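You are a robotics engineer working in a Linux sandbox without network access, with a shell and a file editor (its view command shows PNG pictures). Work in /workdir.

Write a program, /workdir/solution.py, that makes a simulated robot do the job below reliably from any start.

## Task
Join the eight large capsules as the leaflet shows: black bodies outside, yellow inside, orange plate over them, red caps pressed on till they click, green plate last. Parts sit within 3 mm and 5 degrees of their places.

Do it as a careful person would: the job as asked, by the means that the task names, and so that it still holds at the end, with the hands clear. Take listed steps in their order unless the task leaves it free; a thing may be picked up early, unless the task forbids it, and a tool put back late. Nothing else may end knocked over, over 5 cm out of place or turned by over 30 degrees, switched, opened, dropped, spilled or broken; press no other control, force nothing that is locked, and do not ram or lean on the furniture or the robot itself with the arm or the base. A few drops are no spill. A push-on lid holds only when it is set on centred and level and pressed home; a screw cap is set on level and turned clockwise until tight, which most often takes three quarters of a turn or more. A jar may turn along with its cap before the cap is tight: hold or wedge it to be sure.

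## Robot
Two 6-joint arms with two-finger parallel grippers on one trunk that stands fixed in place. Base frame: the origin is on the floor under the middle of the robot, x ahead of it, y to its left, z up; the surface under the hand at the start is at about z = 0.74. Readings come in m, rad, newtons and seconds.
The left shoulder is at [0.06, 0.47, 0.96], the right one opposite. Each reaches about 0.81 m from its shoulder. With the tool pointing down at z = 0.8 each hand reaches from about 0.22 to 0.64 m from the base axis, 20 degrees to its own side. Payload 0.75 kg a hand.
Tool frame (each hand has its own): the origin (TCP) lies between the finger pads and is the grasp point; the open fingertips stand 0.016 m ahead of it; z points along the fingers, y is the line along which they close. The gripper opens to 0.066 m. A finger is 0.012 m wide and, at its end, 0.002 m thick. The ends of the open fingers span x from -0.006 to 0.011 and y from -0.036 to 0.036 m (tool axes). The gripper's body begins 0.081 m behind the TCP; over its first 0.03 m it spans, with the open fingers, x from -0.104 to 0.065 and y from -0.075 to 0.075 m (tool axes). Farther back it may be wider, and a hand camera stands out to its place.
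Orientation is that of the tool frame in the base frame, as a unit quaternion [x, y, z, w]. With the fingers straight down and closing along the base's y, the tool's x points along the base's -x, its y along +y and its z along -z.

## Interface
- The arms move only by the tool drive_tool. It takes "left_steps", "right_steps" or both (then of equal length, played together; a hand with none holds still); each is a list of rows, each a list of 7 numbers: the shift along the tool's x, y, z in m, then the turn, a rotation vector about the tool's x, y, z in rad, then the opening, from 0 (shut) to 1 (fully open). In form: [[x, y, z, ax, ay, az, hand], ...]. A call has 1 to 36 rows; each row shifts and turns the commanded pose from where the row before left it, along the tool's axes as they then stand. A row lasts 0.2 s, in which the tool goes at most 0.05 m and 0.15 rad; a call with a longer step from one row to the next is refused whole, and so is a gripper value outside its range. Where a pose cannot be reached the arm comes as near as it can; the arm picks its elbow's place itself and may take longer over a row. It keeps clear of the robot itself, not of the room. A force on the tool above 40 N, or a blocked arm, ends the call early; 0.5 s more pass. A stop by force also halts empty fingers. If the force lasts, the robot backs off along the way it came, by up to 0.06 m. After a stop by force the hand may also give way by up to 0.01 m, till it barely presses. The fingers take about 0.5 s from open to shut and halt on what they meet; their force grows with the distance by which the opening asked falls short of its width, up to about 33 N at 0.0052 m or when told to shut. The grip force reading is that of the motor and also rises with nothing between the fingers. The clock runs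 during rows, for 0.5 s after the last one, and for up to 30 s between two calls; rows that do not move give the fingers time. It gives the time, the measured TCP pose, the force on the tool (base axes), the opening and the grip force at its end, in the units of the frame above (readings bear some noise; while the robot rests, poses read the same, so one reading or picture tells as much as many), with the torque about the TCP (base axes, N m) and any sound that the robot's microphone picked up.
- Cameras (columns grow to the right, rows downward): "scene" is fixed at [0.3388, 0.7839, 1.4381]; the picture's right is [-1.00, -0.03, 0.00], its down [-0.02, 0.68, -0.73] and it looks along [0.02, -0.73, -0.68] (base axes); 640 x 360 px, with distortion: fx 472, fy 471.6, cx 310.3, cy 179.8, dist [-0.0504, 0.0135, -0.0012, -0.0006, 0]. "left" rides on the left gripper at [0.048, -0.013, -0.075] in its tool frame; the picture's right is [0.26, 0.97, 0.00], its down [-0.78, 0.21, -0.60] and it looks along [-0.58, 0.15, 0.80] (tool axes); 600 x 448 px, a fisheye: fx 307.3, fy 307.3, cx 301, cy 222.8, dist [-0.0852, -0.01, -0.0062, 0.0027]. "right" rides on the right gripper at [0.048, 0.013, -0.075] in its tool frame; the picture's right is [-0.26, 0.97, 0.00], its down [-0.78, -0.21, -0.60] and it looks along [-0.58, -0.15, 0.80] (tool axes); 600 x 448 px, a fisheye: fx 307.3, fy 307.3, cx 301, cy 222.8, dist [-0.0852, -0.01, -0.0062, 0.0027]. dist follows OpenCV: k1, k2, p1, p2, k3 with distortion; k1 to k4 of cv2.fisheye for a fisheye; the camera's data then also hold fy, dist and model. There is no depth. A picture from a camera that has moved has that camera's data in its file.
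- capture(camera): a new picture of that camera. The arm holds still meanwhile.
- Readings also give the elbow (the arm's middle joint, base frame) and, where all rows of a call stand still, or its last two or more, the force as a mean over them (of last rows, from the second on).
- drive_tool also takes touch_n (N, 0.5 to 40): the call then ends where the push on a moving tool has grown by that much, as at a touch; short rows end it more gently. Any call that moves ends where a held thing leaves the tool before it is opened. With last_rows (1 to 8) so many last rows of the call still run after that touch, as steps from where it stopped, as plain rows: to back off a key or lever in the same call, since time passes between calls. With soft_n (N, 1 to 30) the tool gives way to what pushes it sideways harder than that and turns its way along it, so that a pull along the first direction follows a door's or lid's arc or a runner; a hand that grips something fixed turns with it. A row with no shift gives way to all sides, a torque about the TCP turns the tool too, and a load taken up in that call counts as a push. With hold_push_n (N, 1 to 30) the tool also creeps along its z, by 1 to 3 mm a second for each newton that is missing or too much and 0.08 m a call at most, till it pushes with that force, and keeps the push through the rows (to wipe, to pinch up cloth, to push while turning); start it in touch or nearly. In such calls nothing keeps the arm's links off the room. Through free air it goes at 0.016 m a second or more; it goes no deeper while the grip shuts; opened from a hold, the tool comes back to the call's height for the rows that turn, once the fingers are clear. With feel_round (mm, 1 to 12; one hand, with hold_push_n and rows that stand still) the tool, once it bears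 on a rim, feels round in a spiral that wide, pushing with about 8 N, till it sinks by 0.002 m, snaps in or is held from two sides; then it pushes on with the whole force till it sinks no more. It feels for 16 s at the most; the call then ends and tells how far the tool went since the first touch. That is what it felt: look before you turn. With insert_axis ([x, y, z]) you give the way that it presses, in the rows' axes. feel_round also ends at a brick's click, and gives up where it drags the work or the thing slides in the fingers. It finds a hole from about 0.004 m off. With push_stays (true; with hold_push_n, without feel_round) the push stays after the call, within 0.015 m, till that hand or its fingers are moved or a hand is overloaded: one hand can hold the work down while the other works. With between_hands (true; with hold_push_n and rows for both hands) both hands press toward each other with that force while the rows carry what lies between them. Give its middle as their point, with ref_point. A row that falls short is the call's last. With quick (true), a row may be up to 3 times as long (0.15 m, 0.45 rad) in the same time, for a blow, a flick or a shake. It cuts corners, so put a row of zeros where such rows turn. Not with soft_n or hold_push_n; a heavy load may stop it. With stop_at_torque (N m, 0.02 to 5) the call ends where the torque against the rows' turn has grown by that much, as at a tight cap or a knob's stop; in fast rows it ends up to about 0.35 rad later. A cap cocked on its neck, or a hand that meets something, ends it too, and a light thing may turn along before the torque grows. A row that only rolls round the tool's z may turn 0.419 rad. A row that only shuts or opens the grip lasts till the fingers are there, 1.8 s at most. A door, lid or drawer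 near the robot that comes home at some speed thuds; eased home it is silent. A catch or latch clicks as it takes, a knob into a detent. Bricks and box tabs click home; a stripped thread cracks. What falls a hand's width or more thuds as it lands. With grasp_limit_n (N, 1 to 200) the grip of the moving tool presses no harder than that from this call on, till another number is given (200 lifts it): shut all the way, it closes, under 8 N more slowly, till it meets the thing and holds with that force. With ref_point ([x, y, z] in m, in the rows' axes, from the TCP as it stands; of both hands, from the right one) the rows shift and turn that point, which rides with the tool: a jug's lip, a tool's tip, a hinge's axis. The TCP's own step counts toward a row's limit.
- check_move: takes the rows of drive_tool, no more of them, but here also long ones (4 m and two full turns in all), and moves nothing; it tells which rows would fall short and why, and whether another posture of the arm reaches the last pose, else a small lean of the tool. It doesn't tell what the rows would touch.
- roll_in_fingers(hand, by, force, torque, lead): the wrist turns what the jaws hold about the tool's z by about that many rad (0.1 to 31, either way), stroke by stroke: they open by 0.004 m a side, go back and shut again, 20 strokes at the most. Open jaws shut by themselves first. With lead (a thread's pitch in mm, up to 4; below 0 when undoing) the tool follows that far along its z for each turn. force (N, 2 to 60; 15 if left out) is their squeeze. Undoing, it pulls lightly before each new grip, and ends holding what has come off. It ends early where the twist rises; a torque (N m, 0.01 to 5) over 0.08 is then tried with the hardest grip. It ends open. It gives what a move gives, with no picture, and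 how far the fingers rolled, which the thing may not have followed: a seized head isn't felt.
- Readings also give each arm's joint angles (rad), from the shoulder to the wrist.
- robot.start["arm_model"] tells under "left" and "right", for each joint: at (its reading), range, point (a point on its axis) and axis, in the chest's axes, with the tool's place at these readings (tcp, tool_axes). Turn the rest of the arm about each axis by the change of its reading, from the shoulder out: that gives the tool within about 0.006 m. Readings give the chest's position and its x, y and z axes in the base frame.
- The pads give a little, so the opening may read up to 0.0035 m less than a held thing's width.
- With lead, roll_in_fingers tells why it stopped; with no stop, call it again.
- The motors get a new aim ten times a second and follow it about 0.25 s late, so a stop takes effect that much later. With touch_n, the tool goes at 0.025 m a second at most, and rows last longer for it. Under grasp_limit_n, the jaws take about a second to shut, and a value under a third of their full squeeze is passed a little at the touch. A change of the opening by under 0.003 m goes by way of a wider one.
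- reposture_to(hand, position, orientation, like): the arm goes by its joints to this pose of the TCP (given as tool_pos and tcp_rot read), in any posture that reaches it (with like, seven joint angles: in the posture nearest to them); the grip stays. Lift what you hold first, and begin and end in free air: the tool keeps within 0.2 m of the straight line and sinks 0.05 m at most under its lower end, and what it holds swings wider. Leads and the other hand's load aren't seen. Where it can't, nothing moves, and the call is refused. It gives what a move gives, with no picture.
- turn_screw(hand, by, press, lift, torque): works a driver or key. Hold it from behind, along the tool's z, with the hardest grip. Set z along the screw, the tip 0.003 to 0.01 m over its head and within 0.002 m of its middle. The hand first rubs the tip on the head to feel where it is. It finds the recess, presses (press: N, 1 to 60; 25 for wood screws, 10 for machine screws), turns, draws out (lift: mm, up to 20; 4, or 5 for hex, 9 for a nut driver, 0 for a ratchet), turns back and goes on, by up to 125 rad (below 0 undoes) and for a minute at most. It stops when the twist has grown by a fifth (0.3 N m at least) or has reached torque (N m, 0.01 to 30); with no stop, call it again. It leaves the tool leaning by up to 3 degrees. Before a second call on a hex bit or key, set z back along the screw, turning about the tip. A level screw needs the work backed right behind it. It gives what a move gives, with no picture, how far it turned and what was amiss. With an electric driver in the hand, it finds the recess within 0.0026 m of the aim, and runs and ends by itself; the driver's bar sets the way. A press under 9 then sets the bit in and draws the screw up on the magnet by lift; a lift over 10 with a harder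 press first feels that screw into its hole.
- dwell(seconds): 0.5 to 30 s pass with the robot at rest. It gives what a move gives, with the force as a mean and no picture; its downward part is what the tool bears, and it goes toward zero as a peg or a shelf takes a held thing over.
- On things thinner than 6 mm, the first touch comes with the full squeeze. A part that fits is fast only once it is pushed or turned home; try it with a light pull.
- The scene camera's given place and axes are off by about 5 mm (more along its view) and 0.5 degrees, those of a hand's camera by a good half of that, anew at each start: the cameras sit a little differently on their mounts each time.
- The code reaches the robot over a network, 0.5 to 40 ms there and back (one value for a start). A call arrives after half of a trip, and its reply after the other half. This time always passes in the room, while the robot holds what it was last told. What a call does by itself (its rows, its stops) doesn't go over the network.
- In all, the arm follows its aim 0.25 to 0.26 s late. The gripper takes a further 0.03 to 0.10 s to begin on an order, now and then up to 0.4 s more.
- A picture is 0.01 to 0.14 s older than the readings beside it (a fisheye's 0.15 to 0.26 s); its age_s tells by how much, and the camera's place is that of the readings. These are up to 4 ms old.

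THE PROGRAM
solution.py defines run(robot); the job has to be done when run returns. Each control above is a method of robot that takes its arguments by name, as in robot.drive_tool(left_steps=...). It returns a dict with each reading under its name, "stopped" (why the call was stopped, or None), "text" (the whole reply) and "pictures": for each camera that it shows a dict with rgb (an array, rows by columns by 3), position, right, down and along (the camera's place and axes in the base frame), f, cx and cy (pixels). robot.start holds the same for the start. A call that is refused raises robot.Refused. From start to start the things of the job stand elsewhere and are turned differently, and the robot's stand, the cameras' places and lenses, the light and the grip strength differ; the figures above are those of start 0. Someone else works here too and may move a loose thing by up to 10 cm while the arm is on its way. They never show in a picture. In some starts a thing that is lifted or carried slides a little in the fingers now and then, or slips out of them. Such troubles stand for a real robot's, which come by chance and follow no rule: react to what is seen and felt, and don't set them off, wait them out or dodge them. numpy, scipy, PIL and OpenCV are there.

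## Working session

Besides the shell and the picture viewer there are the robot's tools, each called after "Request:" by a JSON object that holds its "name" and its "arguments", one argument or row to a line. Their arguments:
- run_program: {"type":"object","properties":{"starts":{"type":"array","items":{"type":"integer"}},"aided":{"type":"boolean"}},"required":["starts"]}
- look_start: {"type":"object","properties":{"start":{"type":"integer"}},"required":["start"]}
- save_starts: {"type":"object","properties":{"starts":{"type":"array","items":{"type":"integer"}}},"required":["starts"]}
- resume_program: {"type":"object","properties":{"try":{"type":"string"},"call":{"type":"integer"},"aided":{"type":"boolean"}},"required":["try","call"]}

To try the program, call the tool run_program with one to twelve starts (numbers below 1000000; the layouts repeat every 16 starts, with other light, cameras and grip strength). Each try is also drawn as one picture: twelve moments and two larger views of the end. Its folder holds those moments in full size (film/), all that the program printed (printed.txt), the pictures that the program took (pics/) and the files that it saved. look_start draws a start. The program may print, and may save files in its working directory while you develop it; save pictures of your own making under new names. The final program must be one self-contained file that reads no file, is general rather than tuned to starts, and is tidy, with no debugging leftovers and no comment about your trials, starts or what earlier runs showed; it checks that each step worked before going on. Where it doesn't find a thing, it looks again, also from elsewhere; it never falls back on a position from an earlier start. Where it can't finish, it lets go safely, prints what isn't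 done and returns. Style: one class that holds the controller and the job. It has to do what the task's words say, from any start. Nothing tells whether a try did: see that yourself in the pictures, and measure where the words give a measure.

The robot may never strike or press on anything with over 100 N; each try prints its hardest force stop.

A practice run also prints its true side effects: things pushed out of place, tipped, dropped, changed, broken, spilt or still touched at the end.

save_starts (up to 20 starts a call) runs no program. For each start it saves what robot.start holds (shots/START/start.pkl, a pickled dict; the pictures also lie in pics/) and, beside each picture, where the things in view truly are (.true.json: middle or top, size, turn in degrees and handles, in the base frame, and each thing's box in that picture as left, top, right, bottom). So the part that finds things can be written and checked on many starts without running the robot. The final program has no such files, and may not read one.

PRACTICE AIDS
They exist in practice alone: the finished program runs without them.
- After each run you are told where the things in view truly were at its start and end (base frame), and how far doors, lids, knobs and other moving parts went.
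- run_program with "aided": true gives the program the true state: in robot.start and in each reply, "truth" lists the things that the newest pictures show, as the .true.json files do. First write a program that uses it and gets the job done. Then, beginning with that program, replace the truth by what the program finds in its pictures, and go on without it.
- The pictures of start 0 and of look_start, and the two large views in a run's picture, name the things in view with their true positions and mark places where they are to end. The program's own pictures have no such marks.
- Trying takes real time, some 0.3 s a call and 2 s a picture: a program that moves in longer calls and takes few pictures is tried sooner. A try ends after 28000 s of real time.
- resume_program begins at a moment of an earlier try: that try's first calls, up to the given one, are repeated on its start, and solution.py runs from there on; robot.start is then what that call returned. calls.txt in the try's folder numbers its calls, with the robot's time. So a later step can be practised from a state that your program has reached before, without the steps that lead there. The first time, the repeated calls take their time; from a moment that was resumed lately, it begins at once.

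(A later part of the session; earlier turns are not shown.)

Request:
{"name": "run_program", "arguments": {
  "starts": [0],
  "aided": true
}}

```text
start 0: the program ran to its end; ended at 14 s after 22 calls; force stops 1, the hardest at 40 N; side effects: none; picture: runs/002_start0/film.png
truly, at the start (base frame, m): large charcoal capsule body middle [0.464, 0.371, 0.757], turned 73.0 degrees; large turmeric capsule body middle [0.247, 0.027, 0.757], turned -11.0 degrees; large turmeric capsule body middle [0.278, 0.096, 0.769], turned -41.0 degrees; large charcoal capsule body middle [0.501, 0.209, 0.769], turned -117.0 degrees; large charcoal capsule body middle [0.338, 0.333, 0.757], turned 119.0 degrees; large turmeric capsule body middle [0.258, 0.229, 0.757], turned 29.0 degrees; large turmeric capsule body middle [0.518, 0.335, 0.757], turned 127.0 degrees; large charcoal capsule body middle [0.548, 0.153, 0.769], turned -35.0 degrees; large middle plate middle [0.345, 0.01, 0.767], turned -90.0 degrees; large capping plate middle [0.56, -0.203, 0.77], turned -90.0 degrees; large red cap middle [0.626, -0.261, 0.75], turned 163.0 degrees; large red cap middle [0.421, -0.246, 0.762], turned 117.0 degrees; large red cap middle [0.404, -0.192, 0.762], turned 146.0 degrees; large red cap middle [0.58, 0.057, 0.762], turned 12.0 degrees; large red cap middle [0.568, 0.016, 0.762], turned -108.0 degrees; large red cap middle [0.571, 0.092, 0.762], turned -118.0 degrees
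truly, at the end (base frame, m): large charcoal capsule body middle [0.464, 0.371, 0.757], turned 73.0 degrees; large turmeric capsule body middle [0.247, 0.027, 0.757], turned -11.0 degrees; large turmeric capsule body middle [0.278, 0.096, 0.769], turned -41.0 degrees; large charcoal capsule body middle [0.501, 0.209, 0.769], turned -117.0 degrees; large charcoal capsule body middle [0.338, 0.333, 0.757], turned 119.0 degrees; large turmeric capsule body middle [0.258, 0.229, 0.757], turned 29.0 degrees; large turmeric capsule body middle [0.518, 0.335, 0.757], turned 127.0 degrees; large charcoal capsule body middle [0.548, 0.153, 0.769], turned -35.0 degrees; large middle plate middle [0.345, 0.01, 0.767], turned -90.0 degrees; large capping plate middle [0.56, -0.203, 0.77], turned -90.0 degrees; large red cap middle [0.626, -0.261, 0.75], turned 163.0 degrees; large red cap middle [0.421, -0.246, 0.762], turned 117.0 degrees; large red cap middle [0.404, -0.192, 0.762], turned 146.0 degrees; large red cap middle [0.506, -0.346, 0.75], turned 20.0 degrees; large red cap middle [0.58, 0.057, 0.762], turned 12.0 degrees; large body plate middle [0.47, 0.01, 0.783], turned -90.0 degrees
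4]}, {'name': 'large turmeric capsule body', 'centre': [0.258, 0.229, 0.757], 'size': [0.014, 0.014, 0.034], 'yaw': 29.0, 'tilt': 0, 'foot_top_z': [0.74, 0.774]}, {'name': 'large turmeric capsule body', 'centre': [0.518, 0.335, 0.757], 'size': [0.014, 0.014, 0.034], 'yaw': 127.0, 'tilt': 0, 'foot_top_z': [0.74, 0.774]}, {'name': 'large charcoal capsule body', 'centre': [0.548, 0.153, 0.769], 'size': [0.014, 0.014, 0.034], 'yaw': -35.0, 'tilt': 0, 'foot_top_z': [0.752, 0.786]}, {'name': 'large middle plate', 'centre': [0.345, 0.01, 0.767], 'size': [0.196, 0.058, 0.006], 'yaw': -90.0, 'tilt': 0, 'foot_top_z': [0.764, 0.77]}, {'name': 'large capping plate', 'centre': [0.56, -0.203, 0.77], 'size': [0.196, 0.058, 0.013], 'yaw': -90.0, 'tilt': 0, 'foot_top_z': [0.764, 0.777]}, {'name': 'large red cap', 'centre': [0.626, -0.261, 0.75], 'size': [0.017, 0.017, 0.02], 'yaw': 163.0, 'tilt': 0, 'foot_top_z': [0.74, 0.76]}, {'name': 'large red cap', 'centre': [0.421, -0.246, 0.762], 'size': [0.017, 0.017, 0.02], 'yaw': 117.0, 'tilt': 0, 'foot_top_z': [0.752, 0.772]}, {'name': 'large red cap', 'centre': [0.404, -0.192, 0.762], 'size': [0.017, 0.017, 0.02], 'yaw': 146.0, 'tilt': 0, 'foot_top_z': [0.752, 0.772]}, {'name': 'large red cap', 'centre': [0.506, -0.346, 0.75], 'size': [0.017, 0.017, 0.02], 'yaw': 20.0, 'tilt': 0, 'foot_top_z': [0.74, 0.76]}, {'name': 'large red cap', 'centre': [0.58, 0.057, 0.762], 'size': [0.017, 0.017, 0.02], 'yaw': 12.0, 'tilt': 0, 'foot_top_z': [0.752, 0.772]}, {'name': 'large red cap', 'centre': [0.568, 0.016, 0.762], 'size': [0.017, 0.017, 0.02], 'yaw': -108.0, 'tilt': 0, 'foot_top_z': [0.752, 0.772]}], 'pictures': {}}
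time: 14.1
left_tool_pos: [0.4915, 0.2154, 0.817]
left_tcp_rot: [-0.006, 1.0, -0.004, -0.013]
left_wrist_force: [1.0, -0.4, -2.4]
left_mean force: [-0.13, 0.16, -3.22]
left_moment: [0.03, 0.01, 0.03]
left_finger_gap: 0.0662
left_gripper_force: 0.0
left_joint angles: [0.525, 0.693, 0.0, 1.349, 0.021, 1.119, 0.527]
left_elbow: [0.2649, 0.3513, 1.1532]
right_tool_pos: [0.3288, -0.2993, 0.9769]
right_tcp_rot: [0.003, 1.0, 0.003, -0.004]
right_wrist_force: [1.4, 1.2, -0.7]
right_mean force: [1.08, 0.54, -0.6]
right_moment: [0.04, 0.0, 0.01]
right_finger_gap: 0.0662
right_gripper_force: 0.1
right_joint angles: [0.56, -0.089, 0.0, 1.957, 0.009, 1.279, 0.562]
right_elbow: [0.0871, -0.4566, 1.2625]
chest position: [0.0, 0.0, 0.9601]
chest axes: [[1.0, 0.0, 0.0], [0.0, 1.0, 0.0], [0.0, 0.0, 1.0]]
stops so far: 1, the hardest at 40 N
```

```bash
cd /workdir; ls runs/002_start0 runs/002_start0/*/; cut -c1-330 runs/002_start0/printed.txt | head -70; cat runs/002_start0/calls.txt | cut -c1-200
```

```text
runs/002_start0:
calls.txt
film
film.png
log.pkl
pics
printed.txt
solution.py

runs/002_start0/film/:
00_0s.png
01_0s.png
02_5s.png
03_5s.png
04_5s.png
05_6s.png
06_6s.png
07_13s.png
08_13s.png
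09_13s.png
10_14s.png
11_14s.png

runs/002_start0/pics/:
000_left.json
000_left.png
000_right.json
000_right.png
000_scene.json
000_scene.png
002_right.json
002_right.png
004_left.json
004_left.png
006_left.json
006_left.png
009_left.json
009_left.png
011_left.json
011_left.png
012_scene.json
012_scene.png
017_left.json
017_left.png
019_left.json
019_left.png
022_left.json
022_left.png
/workdir/runs/002_start0 ['.link', 'solution.py', 'printed.txt', 'pics'] 3.13.15 (main, Aug  5 2026, 12:25:43) [GCC 15.3.0] 2 ['Refused', 'start']
move right [ 0.33 -0.3   0.98] err mm [ 0.1  1.9 -2.5] deg [ 0.23  0.46 -0.34] None [] 0.67 [4.8, 4.7, -0.3]
time: 1.7
left_tool_pos: [0.4289, 0.2758, 1.0085]
left_tcp_rot: [0.002, 1.0, 0.005, -0.01]
left_wrist_force: [-1.9, 1.5, 0.2]
left_moment: [-0.02, 0.07, -0.03]
left_finger_gap: 0.0658
left_gripper_force: 0.0
left_joint angles: [0.485, 0.22, 0.0, 1.457, 0.002, 1.489, 0.48]
left_elbow: [0.1686, 0.4147, 1.2383]
right_tool_pos: [0.3301, -0.2981, 0.9775]
right_tcp_rot: [0.003, 1.0, 0.002, -0.004]
right_wrist_force: [4.8, 4.7, -0.3]
right_moment: [-0.06, 0.04, -0.1]
right_finger_gap: 0.0662
right_gripper_force: 0.0
right_joint angles: [0.562, -0.086, 0.0, 1.95, 0.009, 1.283, 0.565]
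right_elbow: [0.0901, -0.4512, 1.2655]
right joints allow a turn about the tool's z of: [2.443, -3.491]
chest position: [0.0, 0.0, 0.9601]
chest axes: [[1.0, 0.0, 0.0], [0.0, 1.0, 0.0], [0.0, 0.0, 1.0]]
cap ['stopped', 'text', 'taken', 'truth', 'pictures'] 0.88
taken
move left [0.55 0.03 0.93] err mm [-18.5  44.1  14.8] deg [0.1  2.71 0.13] None [] 0.81 [-6.8, 5.6, -0.1]
cap ['stopped', 'text', 'taken', 'truth', 'pictures'] 0.73
move left [0.46 0.01 0.88] err mm [49.2 51.8 39.1] deg [ 1.26 -9.76 -0.69] None [] 0.37 [-2.6, 2.4, -0.4]
cap ['stopped', 'text', 'taken', 'truth', 'pictures'] 0.66
move left [0.46 0.01 0.84] err mm [45.6 47.  63.7] deg [ 1.03 -8.83 -0.11] None [] 0.33 [8.9, -7.6, -1.1]
cap ['stopped', 'text', 'taken', 'truth', 'pictures'] 0.81
move left [0.46 0.01 0.81] err mm [30.4 28.3 74.1] deg [ 0.11 -6.88 -0.34] None [] 0.38 [-4.7, 4.6, 0.9]
cap ['stopped', 'text', 'taken', 'truth', 'pictures'] 0.69
cap ['stopped', 'text', 'taken', 'truth', 'pictures'] 0.39
move left [0.46 0.01 0.81] err mm [16.6  9.4 66.6] deg [-2.75 -5.39  0.  ] None [] 0.47 [-17.9, 19.8, 9.5]
move left [0.46 0.01 0.81] err mm [17.8  4.7 69.4] deg [-4.01 -5.73  0.  ] None [] 0.3 [-6.4, 7.9, 14.8]
move left [0.46 0.01 0.81] err mm [ 7.8  5.3 37.9] deg [-2.06 -3.44  0.  ] None [] 0.29 [-15.7, 18.4, 11.1]
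move left [0.46 0.01 0.84] err mm [ 7.   4.5 23.1] deg [-2.75 -3.55  0.34] stopped in row 1 (left hand): the force on the tool passed its limit at 40 N (the readings are from after the stop); the commanded pose is now the measured one [] 0.39 [-10.5, 12.0, 3.3]
cap ['stopped', 'text', 'taken', 'truth', 'pictures'] 0.72
move left [0.345 0.01  0.82 ] err mm [  0.8  -1.  -18.6] deg [ 1.15  0.23 -0.34] None [] 0.52 [6.7, -11.3, -2.2]
cap ['stopped', 'text', 'taken', 'truth', 'pictures'] 0.68
move left [0.5  0.21 0.82] err mm [-8.7  5.8 -3.9] deg [-0.34  1.49  0.8 ] None [] 0.73 [-1.2, 0.8, -3.6]
cap ['stopped', 'text', 'taken', 'truth', 'pictures'] 0.84
{'stopped': None, 'text': 'left hand would fall short: row 2 (row 2: the arm is stretched; short by 0.213 m and 0.0 rad; no clear posture reaches the last pose from here)', 'left hand would fall short': 'row 2 (row 2: the arm is stretched; short by 0.213 m and 0.0 rad; no clear posture reaches the last pose from here)', 'truth':
time: 14.1
left_tool_pos: [0.4915, 0.2154, 0.817]
left_tcp_rot: [-0.006, 1.0, -0.004, -0.013]
left_wrist_force: [1.0, -0.4, -2.4]
left_mean force: [-0.13, 0.16, -3.22]
left_moment: [0.03, 0.01, 0.03]
left_finger_gap: 0.0662
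left_gripper_force: 0.0
left_joint angles: [0.525, 0.693, 0.0, 1.349, 0.021, 1.119, 0.527]
left_elbow: [0.2649, 0.3513, 1.1532]
right_tool_pos: [0.3288, -0.2993, 0.9769]
right_tcp_rot: [0.003, 1.0, 0.003, -0.004]
right_wrist_force: [1.4, 1.2, -0.7]
right_mean force: [1.08, 0.54, -0.6]
right_moment: [0.04, 0.0, 0.01]
right_finger_gap: 0.0662
right_gripper_force: 0.1
right_joint angles: [0.56, -0.089, 0.0, 1.957, 0.009, 1.279, 0.562]
right_elbow: [0.0871, -0.4566, 1.2625]
chest position: [0.0, 0.0, 0.9601]
chest axes: [[1.0, 0.0, 0.0], [0.0, 1.0, 0.0], [0.0, 0.0, 1.0]]
stops so far: 1, the hardest at 40 N
1 1.7 s drive_tool
2 1.7 s capture
3 3.8 s drive_tool
4 3.8 s capture
5 4.5 s drive_tool
6 4.5 s capture
7 5.4 s drive_tool
8 5.4 s capture
9 6.3 s drive_tool
10 6.3 s capture
11 6.3 s capture
12 7.3 s drive_tool
13 8.0 s drive_tool
14 8.7 s drive_tool
15 9.8 s drive_tool
16 9.8 s capture
17 11.1 s drive_tool
18 11.1 s capture
19 13.0 s drive_tool
20 13.0 s capture
21 13.0 s check_move
22 14.1 s dwell
```

```bash
cd /workdir; python3 -c "
import cv2, numpy as np
d='runs/002_start0/pics/'
ims=[cv2.imread(d+f+'.png') for f in ('004_left','006_left','011_left','017_left','019_left','022_left')]
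m=np.vstack([np.hstack(ims[:3]),np.hstack(ims[3:])])
cv2.imwrite('v/a.png',m)
"
```

```text
(no output)
```

View /workdir/v/a.png

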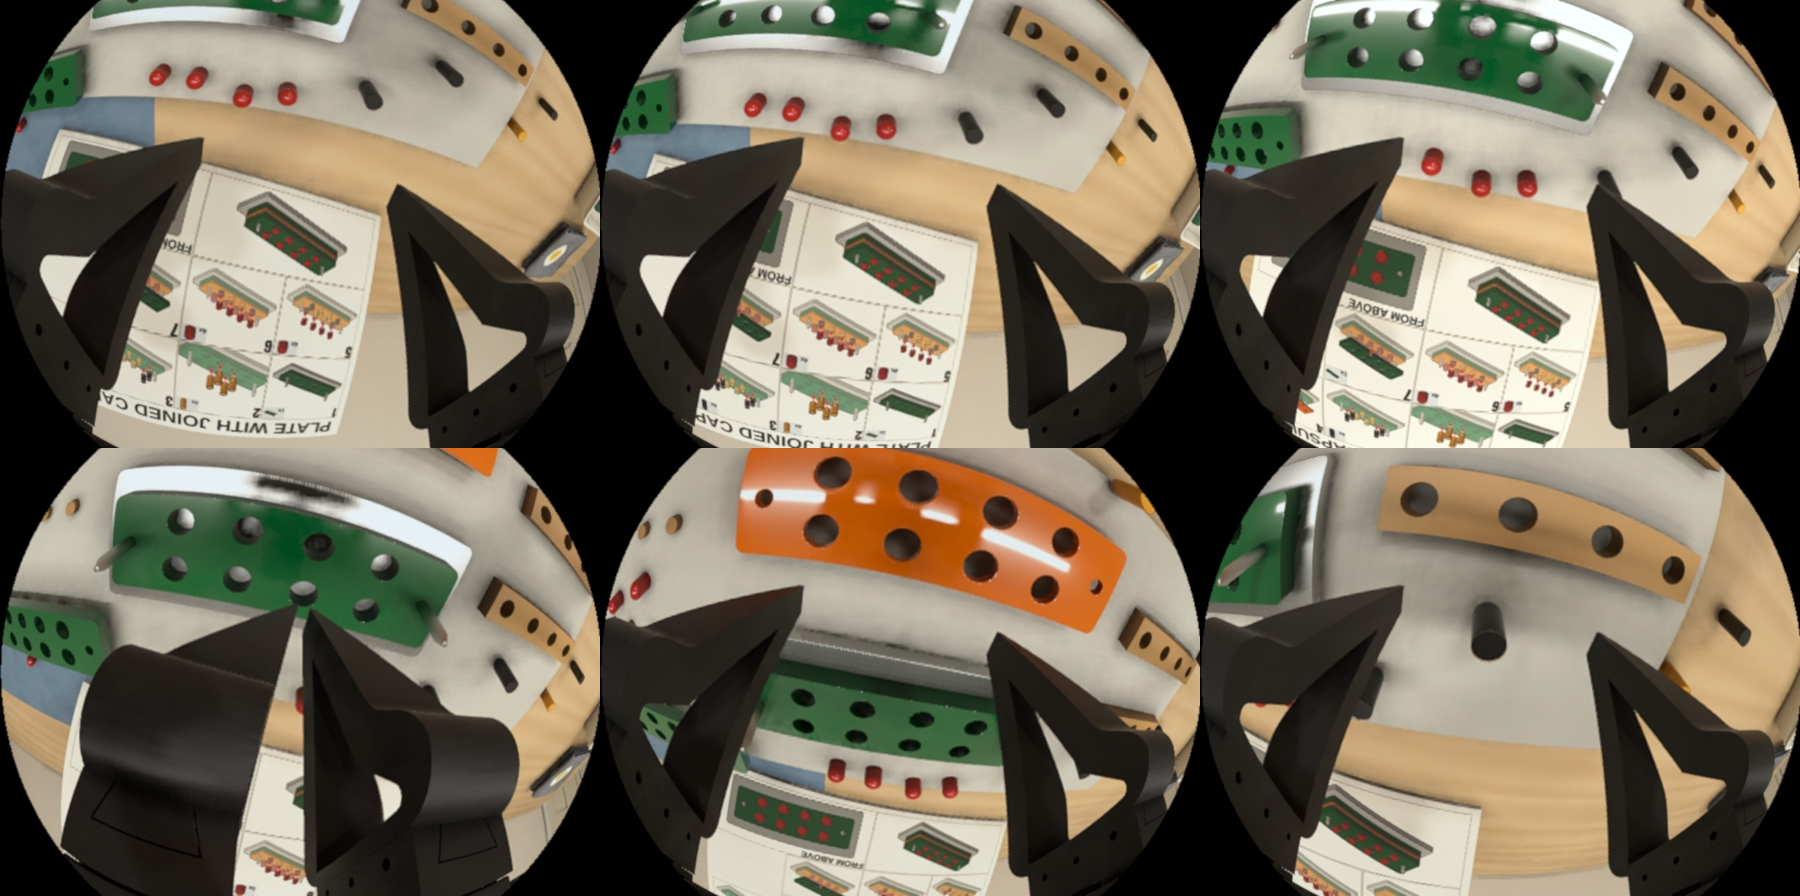

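View /workdir/runs/002_start0/film.png

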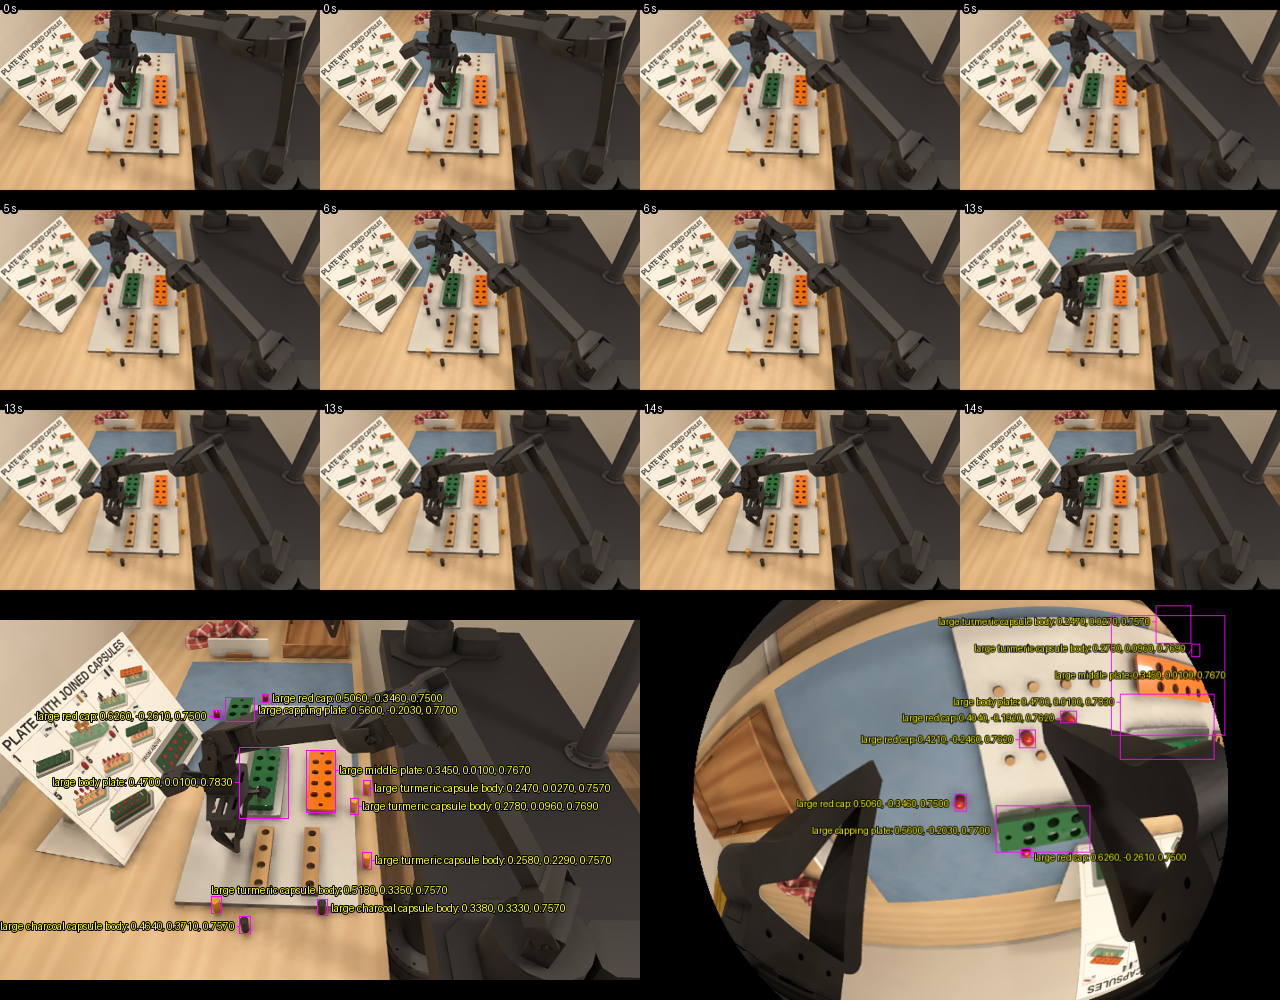

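```bash
cd /workdir; python3 -c "
import cv2, numpy as np, pickle
log=pickle.load(open('runs/002_start0/log.pkl','rb'))
seen=set()
for c,r,s in log:
    for t in r['truth']:
        if 'body plate' in t['name'] and 1 not in seen: print(t); seen.add(1)
print(r['pictures']['left'].keys(), r['taken'])
# rectify the leaflet
c,r,s=log[2]
p=r['pictures'][c]
K=np.array([[p['f'],0,p['cx']],[0,p['fy'],p['cy']],[0,0,1]])
from scipy.spatial.transform import Rotation as R
Rr=R.from_rotvec([0,0,np.pi-0.2]).as_matrix()@R.from_rotvec([0.4,0.15,0]).as_matrix()
m1,m2=cv2.fisheye.initUndistortRectifyMap(K,p['dist'],Rr,np.array([[1300,0,600],[0,1300,500],[0,0,1.]]),(1200,1000),cv2.CV_32F)
a=cv2.remap(p['rgb'][...,::-1],m1,m2,cv2.INTER_CUBIC)
im=cv2.imread('shots/1/pics/000_scene.png')
b=cv2.resize(im[0:140,210:410],None,fx=5,fy=5,interpolation=cv2.INTER_LANCZOS4)
o=np.zeros((1000,2200,3),np.uint8); o[:,:1200]=a; o[:700,1200:]=b
cv2.imwrite('v/a.png',o)
"
```

```text
dict_keys(['position', 'right', 'down', 'along', 'f', 'cx', 'cy', 'fy', 'dist', 'model', 'age_s', 'rgb']) 
```

View /workdir/v/a.png

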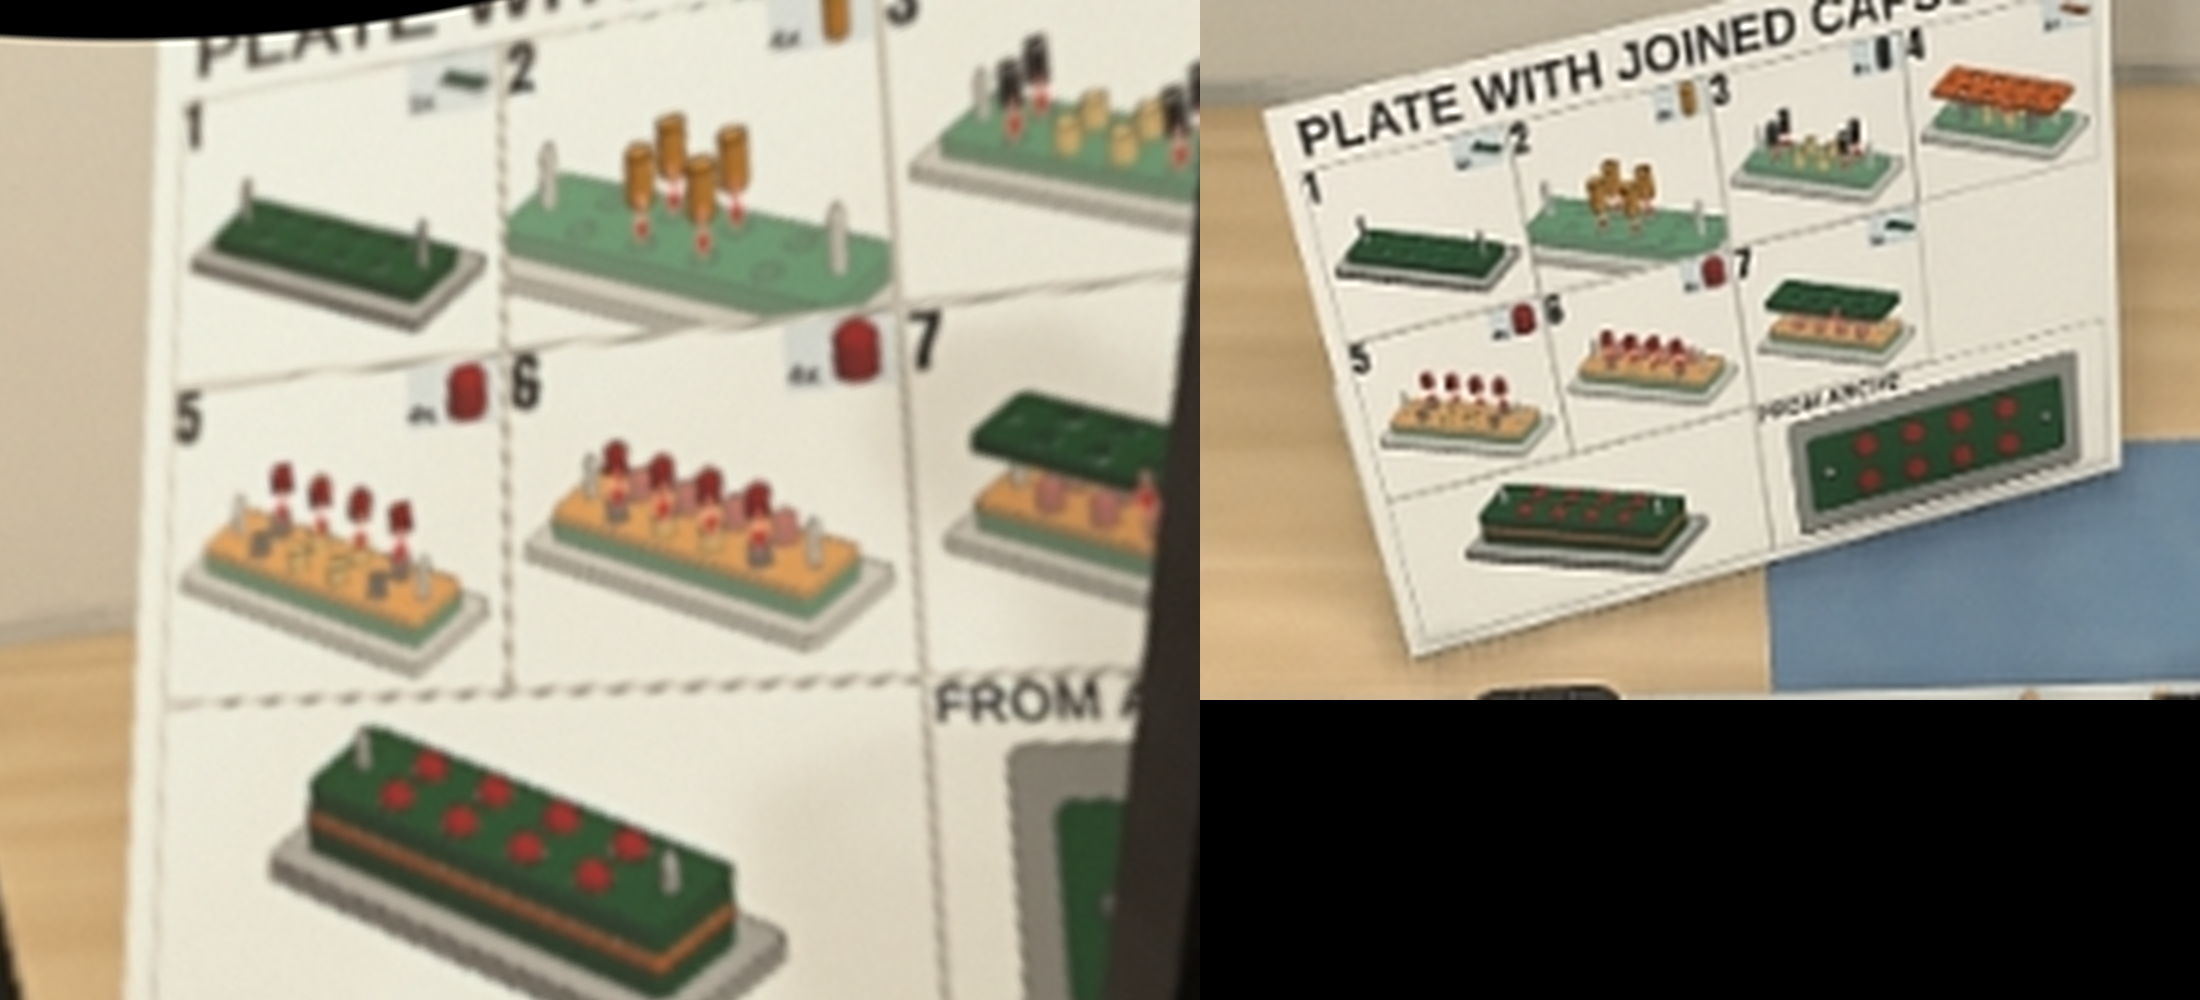

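```bash
mkdir -p /workdir/dev; cd /workdir; cat > dev/kin.py <<'EOF'
import numpy as np
from scipy.spatial.transform import Rotation as Rot
SH={'left':np.array([0.06,0.47,0.96]),'right':np.array([0.06,-0.47,0.96])}
SG={'left':-1.0,'right':1.0}
LO=np.array([-3.05433,-1.81514,0.03491,-3.05433,-1.8326,-3.05433]); HI=np.array([3.05433,1.22173,3.10669,3.05433,2.19911,3.05433])
UP=np.hypot(0.3,0.05955); UA=np.arctan2(0.05955,0.3); FORE=0.3; HAND=0.1997
def rx(a): c,s=np.cos(a),np.sin(a); return np.array([[1,0,0],[0,c,-s],[0,s,c]])
def ry(a): c,s=np.cos(a),np.sin(a); return np.array([[c,0,s],[0,1,0],[-s,0,c]])
def rz(a): c,s=np.cos(a),np.sin(a); return np.array([[c,-s,0],[s,c,0],[0,0,1]])
def T(R=np.eye(3),p=(0,0,0)):
    M=np.eye(4); M[:3,:3]=R; M[:3,3]=p; return M
def inv(M): return T(M[:3,:3].T,-M[:3,:3].T@M[:3,3])
def rv(R): return Rot.from_matrix(R).as_rotvec()
def ex(v): return Rot.from_rotvec(v).as_matrix()
TOOL=ry(np.pi/2)
def fk(h,q,full=False):
    s=SG[h]
    R1=rz(s*q[0]); R2=R1@ry(q[1]); e=SH[h]+R2@[0.05955,0,0.3]
    R3=R2@ry(q[2]-np.pi/2); w=e+R3[:,0]*FORE
    R4=R3@rx(s*q[3]); R5=R4@ry(q[4]); R6=R5@rx(s*q[5])
    M=T(R6@TOOL,w+R6[:,0]*HAND)
    if full: return M,np.array([SH[h],SH[h],e,w,w,w]),np.array([s*R1[:,2],R2[:,1],R3[:,1],s*R4[:,0],R5[:,1],s*R6[:,0]])
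    return M
def ik(h,M,flip=False):
    s=SG[h]
    w=M[:3,3]-M[:3,2]*HAND-SH[h]
    yaw=np.arctan2(w[1],w[0]); r=np.hypot(w[0],w[1]); d=np.linalg.norm(w)
    if d>UP+FORE: return None
    a=np.arccos(np.clip((UP**2+d*d-FORE**2)/(2*UP*d),-1,1)); b=np.arccos(np.clip((UP**2+FORE**2-d*d)/(2*UP*FORE),-1,1))
    q2=np.arctan2(r,w[2])-a-UA; q3=np.pi-b+UA
    R=(rz(yaw)@ry(q2+q3-np.pi/2)).T@M[:3,:3]@TOOL.T
    sg=-1 if flip else 1
    q5=sg*np.arccos(np.clip(R[0,0],-1,1)); q4=np.arctan2(sg*R[1,0],-sg*R[2,0]); q6=np.arctan2(sg*R[0,1],sg*R[0,2])
    return np.array([s*yaw,q2,q3,s*q4,q5,s*q6])
def joints(r,h): return np.delete(np.array(r[h+'_joint angles']),2)
def read(r,h): return T(Rot.from_quat(r[h+'_tcp_rot']).as_matrix(),r[h+'_tool_pos'])
DOWN=np.array([[-1,0,0],[0,1,0],[0,0,-1.]])
def tool(p,yaw=0,pitch=0):
    """yaw: heading of the camera's view; pitch>0 tips the fingers along the view (camera side low), <0 puts the camera over the TCP"""
    return T(rz(yaw)@ry(-pitch)@DOWN,p)
if __name__=='__main__':
    import pickle
    for i in range(4):
        s=pickle.load(open(f'/workdir/shots/{i}/start.pkl','rb'))
        for h in SH:
            q=joints(s,h); M=read(s,h); F=fk(h,np.delete(s['arm_model'][h]['at'],2))
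            print(np.round((F[:3,3]-M[:3,3])*1e3,1),np.round(np.degrees(rv(F[:3,:3]@M[:3,:3].T)),2),np.round(ik(h,M)-q,4))
EOF
python3 dev/kin.py
cat > dev/drv.py <<'EOF'
import numpy as np, pickle, time
from kin import *
class Drv:
    def __init__(s,robot):
        s.robot=robot; s.r=robot.start; s.cmd={h:read(s.r,h) for h in SH}; s.g={h:1.0 for h in SH}; s.log=[]; s.pics=[]
    def rows(s,h,poses,g):
        out=[]; c=s.cmd[h]
        for P in poses:
            D=inv(c)@P; out.append([*D[:3,3],*rv(D[:3,:3]),g]); c=P
        return [[float(x) for x in r] for r in out]
    def line(s,A,B,step=0.04,ang=0.13):
        v=rv(A[:3,:3].T@B[:3,:3]); d=B[:3,3]-A[:3,3]
        n=int(max(np.linalg.norm(d)/step,np.linalg.norm(v)/ang))+1
        return [T(A[:3,:3]@ex(v*i/n),A[:3,3]+d*i/n) for i in range(1,n+1)]
    def drive(s,h,poses,g=None,quiet=False,**k):
        if g is not None: s.g[h]=g
        for i in range(0,len(poses),36):
            ps=poses[i:i+36]
            r=s.robot.drive_tool(**{h+'_steps':s.rows(h,ps,s.g[h])},**k); s.r=r; s.cmd[h]=ps[-1]
            if r['stopped']:
                print('STOP',r['stopped']); s.cmd[h]=read(r,h); break
        s.log.append((h,s.cmd[h].copy(),{k:v for k,v in r.items() if k!='pictures'}))
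        if not quiet: s.show(h)
        return r
    def show(s,h):
        r=s.r; M=read(r,h); C=s.cmd[h]; qc=ik(h,C); qm=ik(h,M)
        print('%.1f'%r['time'],h[0],np.round(C[:3,3],4),'e',np.round((M[:3,3]-C[:3,3])*1e3,1),'dq',None if qc is None or qm is None else np.round((qm-qc)*1e3,1),'F',r[h+'_wrist_force'],'gap',r[h+'_finger_gap'])
    def move(s,h,P,g=None,still=0,step=0.04,**k): return s.drive(h,s.line(s.cmd[h],P,step)+[P]*still,g,**k)
    def jmove(s,h,P,g=None,still=0,**k):
        qa=ik(h,s.cmd[h]); qb=ik(h,P)
        for n in range(1,80):
            ps=[fk(h,qa+(qb-qa)*i/n) for i in range(1,n+1)]
            R=np.array(s.rows(h,ps,1))
            if np.linalg.norm(R[:,:3],axis=1).max()<0.045 and np.linalg.norm(R[:,3:6],axis=1).max()<0.14: break
        return s.drive(h,ps+[P]*still,g,**k)
    def cap(s,c):
        r=s.robot.capture(camera=c); s.pics.append(dict(cam=c,pic=r['pictures'][c],r={k:v for k,v in s.r.items() if k!='pictures'},cmd=dict(s.cmd),truth=r.get('truth'))); return r['pictures'][c]
    def save(s): pickle.dump(dict(log=s.log,pics=s.pics),open('log.pkl','wb'))
EOF
cat > solution.py <<'EOF'
import sys; sys.path.insert(0,'/workdir/dev')
from drv import *
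np.set_printoptions(suppress=True,linewidth=200)
def run(robot):
    d=Drv(robot)
    h='left'
    d.move(h,d.cmd[h],still=3)
    d.jmove('right',tool([0.3,-0.35,0.98]))
    P=tool([0.40,0.06,0.88],-0.8,0.2)
    d.jmove(h,P)
    for i in range(4): d.move(h,P)
    for ax in range(3):
        print('axis',ax)
        for sgn in (1,-1,-1,1):
            for i in range(4):
                P=P.copy(); P[ax,3]+=sgn*0.002; d.move(h,P,still=1)
    print('big')
    for ax in range(3):
        for sgn in (1,-1,-1,1):
            P=P.copy(); P[ax,3]+=sgn*0.03; d.move(h,P); d.move(h,P,still=4)
    d.save()
EOF
```

```text
[-0.1  0.1  0.1] [ 0.01  0.02 -0.06] [-0.0003 -0.0004  0.0007 -0.0007 -0.001   0.0005]
[ 0.   0.  -0.2] [-0.03  0.   -0.  ] [ 0.0007 -0.0011  0.0008 -0.0003  0.0001 -0.0003]
[-0.1 -0.1  0.1] [-0.05  0.05 -0.02] [ 0.0005  0.0002 -0.0005 -0.0015  0.0001  0.0005]
[-0.1  0.2 -0.1] [0.06 0.05 0.02] [ 0.0009 -0.0002 -0.0001 -0.0022  0.0003  0.0019]
[-0.1 -0.1  0.3] [-0.01  0.08 -0.06] [ 0.0002 -0.001   0.0034 -0.0005 -0.0024  0.0021]
[-0.  -0.1 -0.2] [-0.02 -0.02  0.05] [ 0.0005 -0.0003 -0.0018  0.0009  0.0013  0.0014]
[-0.1 -0.1  0. ] [ 0.01  0.06 -0.07] [ 0.0006 -0.0009  0.0014 -0.0005 -0.0019  0.0016]
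[-0.1 -0.1 -0.1] [ 0.05  0.07 -0.  ] [ 0.0006 -0.0006 -0.0001 -0.0013 -0.0001  0.0007]
```

Request:
{"name": "run_program", "arguments": {
  "starts": [0]
}}

```text
start 0: the program ran to its end; ended at 78 s after 79 calls; force stops 0; side effects: none; picture: runs/003_start0/film.png
truly, at the start (base frame, m): large charcoal capsule body middle [0.464, 0.371, 0.757], turned 73.0 degrees; large turmeric capsule body middle [0.247, 0.027, 0.757], turned -11.0 degrees; large turmeric capsule body middle [0.278, 0.096, 0.769], turned -41.0 degrees; large charcoal capsule body middle [0.501, 0.209, 0.769], turned -117.0 degrees; large charcoal capsule body middle [0.338, 0.333, 0.757], turned 119.0 degrees; large turmeric capsule body middle [0.258, 0.229, 0.757], turned 29.0 degrees; large turmeric capsule body middle [0.518, 0.335, 0.757], turned 127.0 degrees; large charcoal capsule body middle [0.548, 0.153, 0.769], turned -35.0 degrees; large middle plate middle [0.345, 0.01, 0.767], turned -90.0 degrees; large capping plate middle [0.56, -0.203, 0.77], turned -90.0 degrees; large red cap middle [0.626, -0.261, 0.75], turned 163.0 degrees; large red cap middle [0.421, -0.246, 0.762], turned 117.0 degrees; large red cap middle [0.404, -0.192, 0.762], turned 146.0 degrees; large red cap middle [0.58, 0.057, 0.762], turned 12.0 degrees; large red cap middle [0.568, 0.016, 0.762], turned -108.0 degrees; large red cap middle [0.571, 0.092, 0.762], turned -118.0 degrees
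truly, at the end (base frame, m): large charcoal capsule body middle [0.464, 0.371, 0.757], turned 73.0 degrees; large turmeric capsule body middle [0.247, 0.027, 0.757], turned -11.0 degrees; large turmeric capsule body middle [0.278, 0.096, 0.769], turned -41.0 degrees; large charcoal capsule body middle [0.501, 0.209, 0.769], turned -117.0 degrees; large charcoal capsule body middle [0.338, 0.333, 0.757], turned 119.0 degrees; large turmeric capsule body middle [0.258, 0.229, 0.757], turned 29.0 degrees; large turmeric capsule body middle [0.518, 0.335, 0.757], turned 127.0 degrees; large charcoal capsule body middle [0.548, 0.153, 0.769], turned -35.0 degrees; large middle plate middle [0.345, 0.01, 0.767], turned -90.0 degrees; large capping plate middle [0.56, -0.203, 0.77], turned -90.0 degrees; large red cap middle [0.626, -0.261, 0.75], turned 163.0 degrees; large red cap middle [0.506, -0.346, 0.75], turned 20.0 degrees; large red cap middle [0.58, 0.057, 0.762], turned 12.0 degrees; large red cap middle [0.568, 0.016, 0.762], turned -108.0 degrees; large red cap middle [0.571, 0.092, 0.762], turned -118.0 degrees; large red cap middle [0.567, -0.018, 0.762], turned 16.0 degrees
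8] e [  1.1  -1.4 -10.8] dq [  4.   31.2 -19.  -12.1   6.8   4.3] F [7.1, -8.4, -1.0] gap 0.0658
55.9 l [0.4  0.06 0.88] e [  0.6  -0.5 -11.1] dq [  4.3  28.7 -13.7 -14.3   4.9   5.7] F [7.6, -8.7, -1.6] gap 0.0658
56.6 l [0.37 0.06 0.88] e [  2.1  -0.5 -10.3] dq [  1.5  30.8 -18.6 -12.8   8.2   2.6] F [6.5, -8.0, -1.6] gap 0.0658
58.1 l [0.37 0.06 0.88] e [  1.7   0.1 -10.3] dq [  2.1  29.2 -15.7 -15.    8.1   4.4] F [6.3, -8.8, -1.4] gap 0.0658
59.0 l [0.4  0.06 0.88] e [3.1 2.8 0. ] dq [ -3.1   2.2  -4.3 -14.7   6.8   4.6] F [-6.3, 7.8, 0.2] gap 0.0658
60.5 l [0.4  0.06 0.88] e [3.4 2.3 0.3] dq [ -2.9   3.8  -8.1 -14.7   9.    4.7] F [-6.5, 7.2, -0.7] gap 0.0658
61.3 l [0.4  0.09 0.88] e [ 5.6  0.  -8.1] dq [ -3.   32.7 -29.2 -15.8  14.2   6.7] F [7.2, -8.0, -1.7] gap 0.0658
62.8 l [0.4  0.09 0.88] e [ 5.3  0.4 -8.3] dq [ -3.5  32.5 -28.3 -14.7  15.3   5.7] F [6.0, -7.6, -1.5] gap 0.0658
63.5 l [0.4  0.06 0.88] e [ 0.3  4.2 -1. ] dq [ -1.1  -5.   11.7 -13.5  -0.2  -0.1] F [-5.3, 7.2, 0.2] gap 0.0658
65.0 l [0.4  0.06 0.88] e [ 0.7  3.7 -0.8] dq [ -1.8  -3.7   8.8 -11.2   0.4  -1.8] F [-5.5, 7.6, 0.2] gap 0.0658
65.7 l [0.4  0.03 0.88] e [1.8 5.7 0.3] dq [ -5.4  -7.2  10.9 -10.8   4.6  -4.4] F [-6.4, 7.8, 0.2] gap 0.0658
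67.2 l [0.4  0.03 0.88] e [2.3 5.  0.6] dq [ -5.3  -4.4   4.8 -10.8   7.9  -4.5] F [-6.0, 8.3, 0.4] gap 0.0658
67.9 l [0.4  0.06 0.88] e [ 3.2  2.5 -8.9] dq [ -2.2  23.3 -11.7 -16.7   7.6   7.3] F [7.0, -8.0, -1.3] gap 0.0658
69.4 l [0.4  0.06 0.88] e [ 2.6  3.1 -9. ] dq [ -2.1  20.6  -6.6 -16.8   5.1   7.6] F [6.2, -8.2, -2.4] gap 0.0658
70.1 l [0.4  0.06 0.91] e [  0.2   6.4 -14.4] dq [ -3.4  18.7  14.2 -13.7  -1.4   4.3] F [0.1, -1.5, -4.4] gap 0.0658
71.6 l [0.4  0.06 0.91] e [  0.1   6.5 -13.5] dq [ -3.3  17.2  13.6 -13.7   0.7   4.2] F [0.9, -1.3, -3.6] gap 0.0658
72.3 l [0.4  0.06 0.88] e [3.2 2.6 6. ] dq [ -3.3 -11.5   0.1 -13.8   4.3   3.1] F [0.5, -0.7, 2.7] gap 0.0658
73.8 l [0.4  0.06 0.88] e [2.9 2.4 5.3] dq [ -2.6 -10.8   1.3 -14.    2.4   4. ] F [1.4, -0.9, 3.0] gap 0.0658
74.5 l [0.4  0.06 0.85] e [3.4 1.  5.1] dq [ -1.6  -6.9  -4.9 -14.7   4.8   4.3] F [1.2, -1.4, 1.9] gap 0.0658
76.1 l [0.4  0.06 0.85] e [3.4 1.3 3.9] dq [ -2.   -6.   -2.3 -14.7   1.2   4. ] F [-0.1, -0.2, 2.0] gap 0.0658
76.8 l [0.4  0.06 0.88] e [ -0.5   6.4 -15.3] dq [ -2.3  21.5  12.8 -14.4  -2.7   4.8] F [0.6, -0.1, -3.9] gap 0.0658
78.3 l [0.4  0.06 0.88] e [ -0.6   6.3 -14. ] dq [ -2.1  19.8  11.2 -14.4   0.6   5. ] F [1.5, 0.2, -4.0] gap 0.0658
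```

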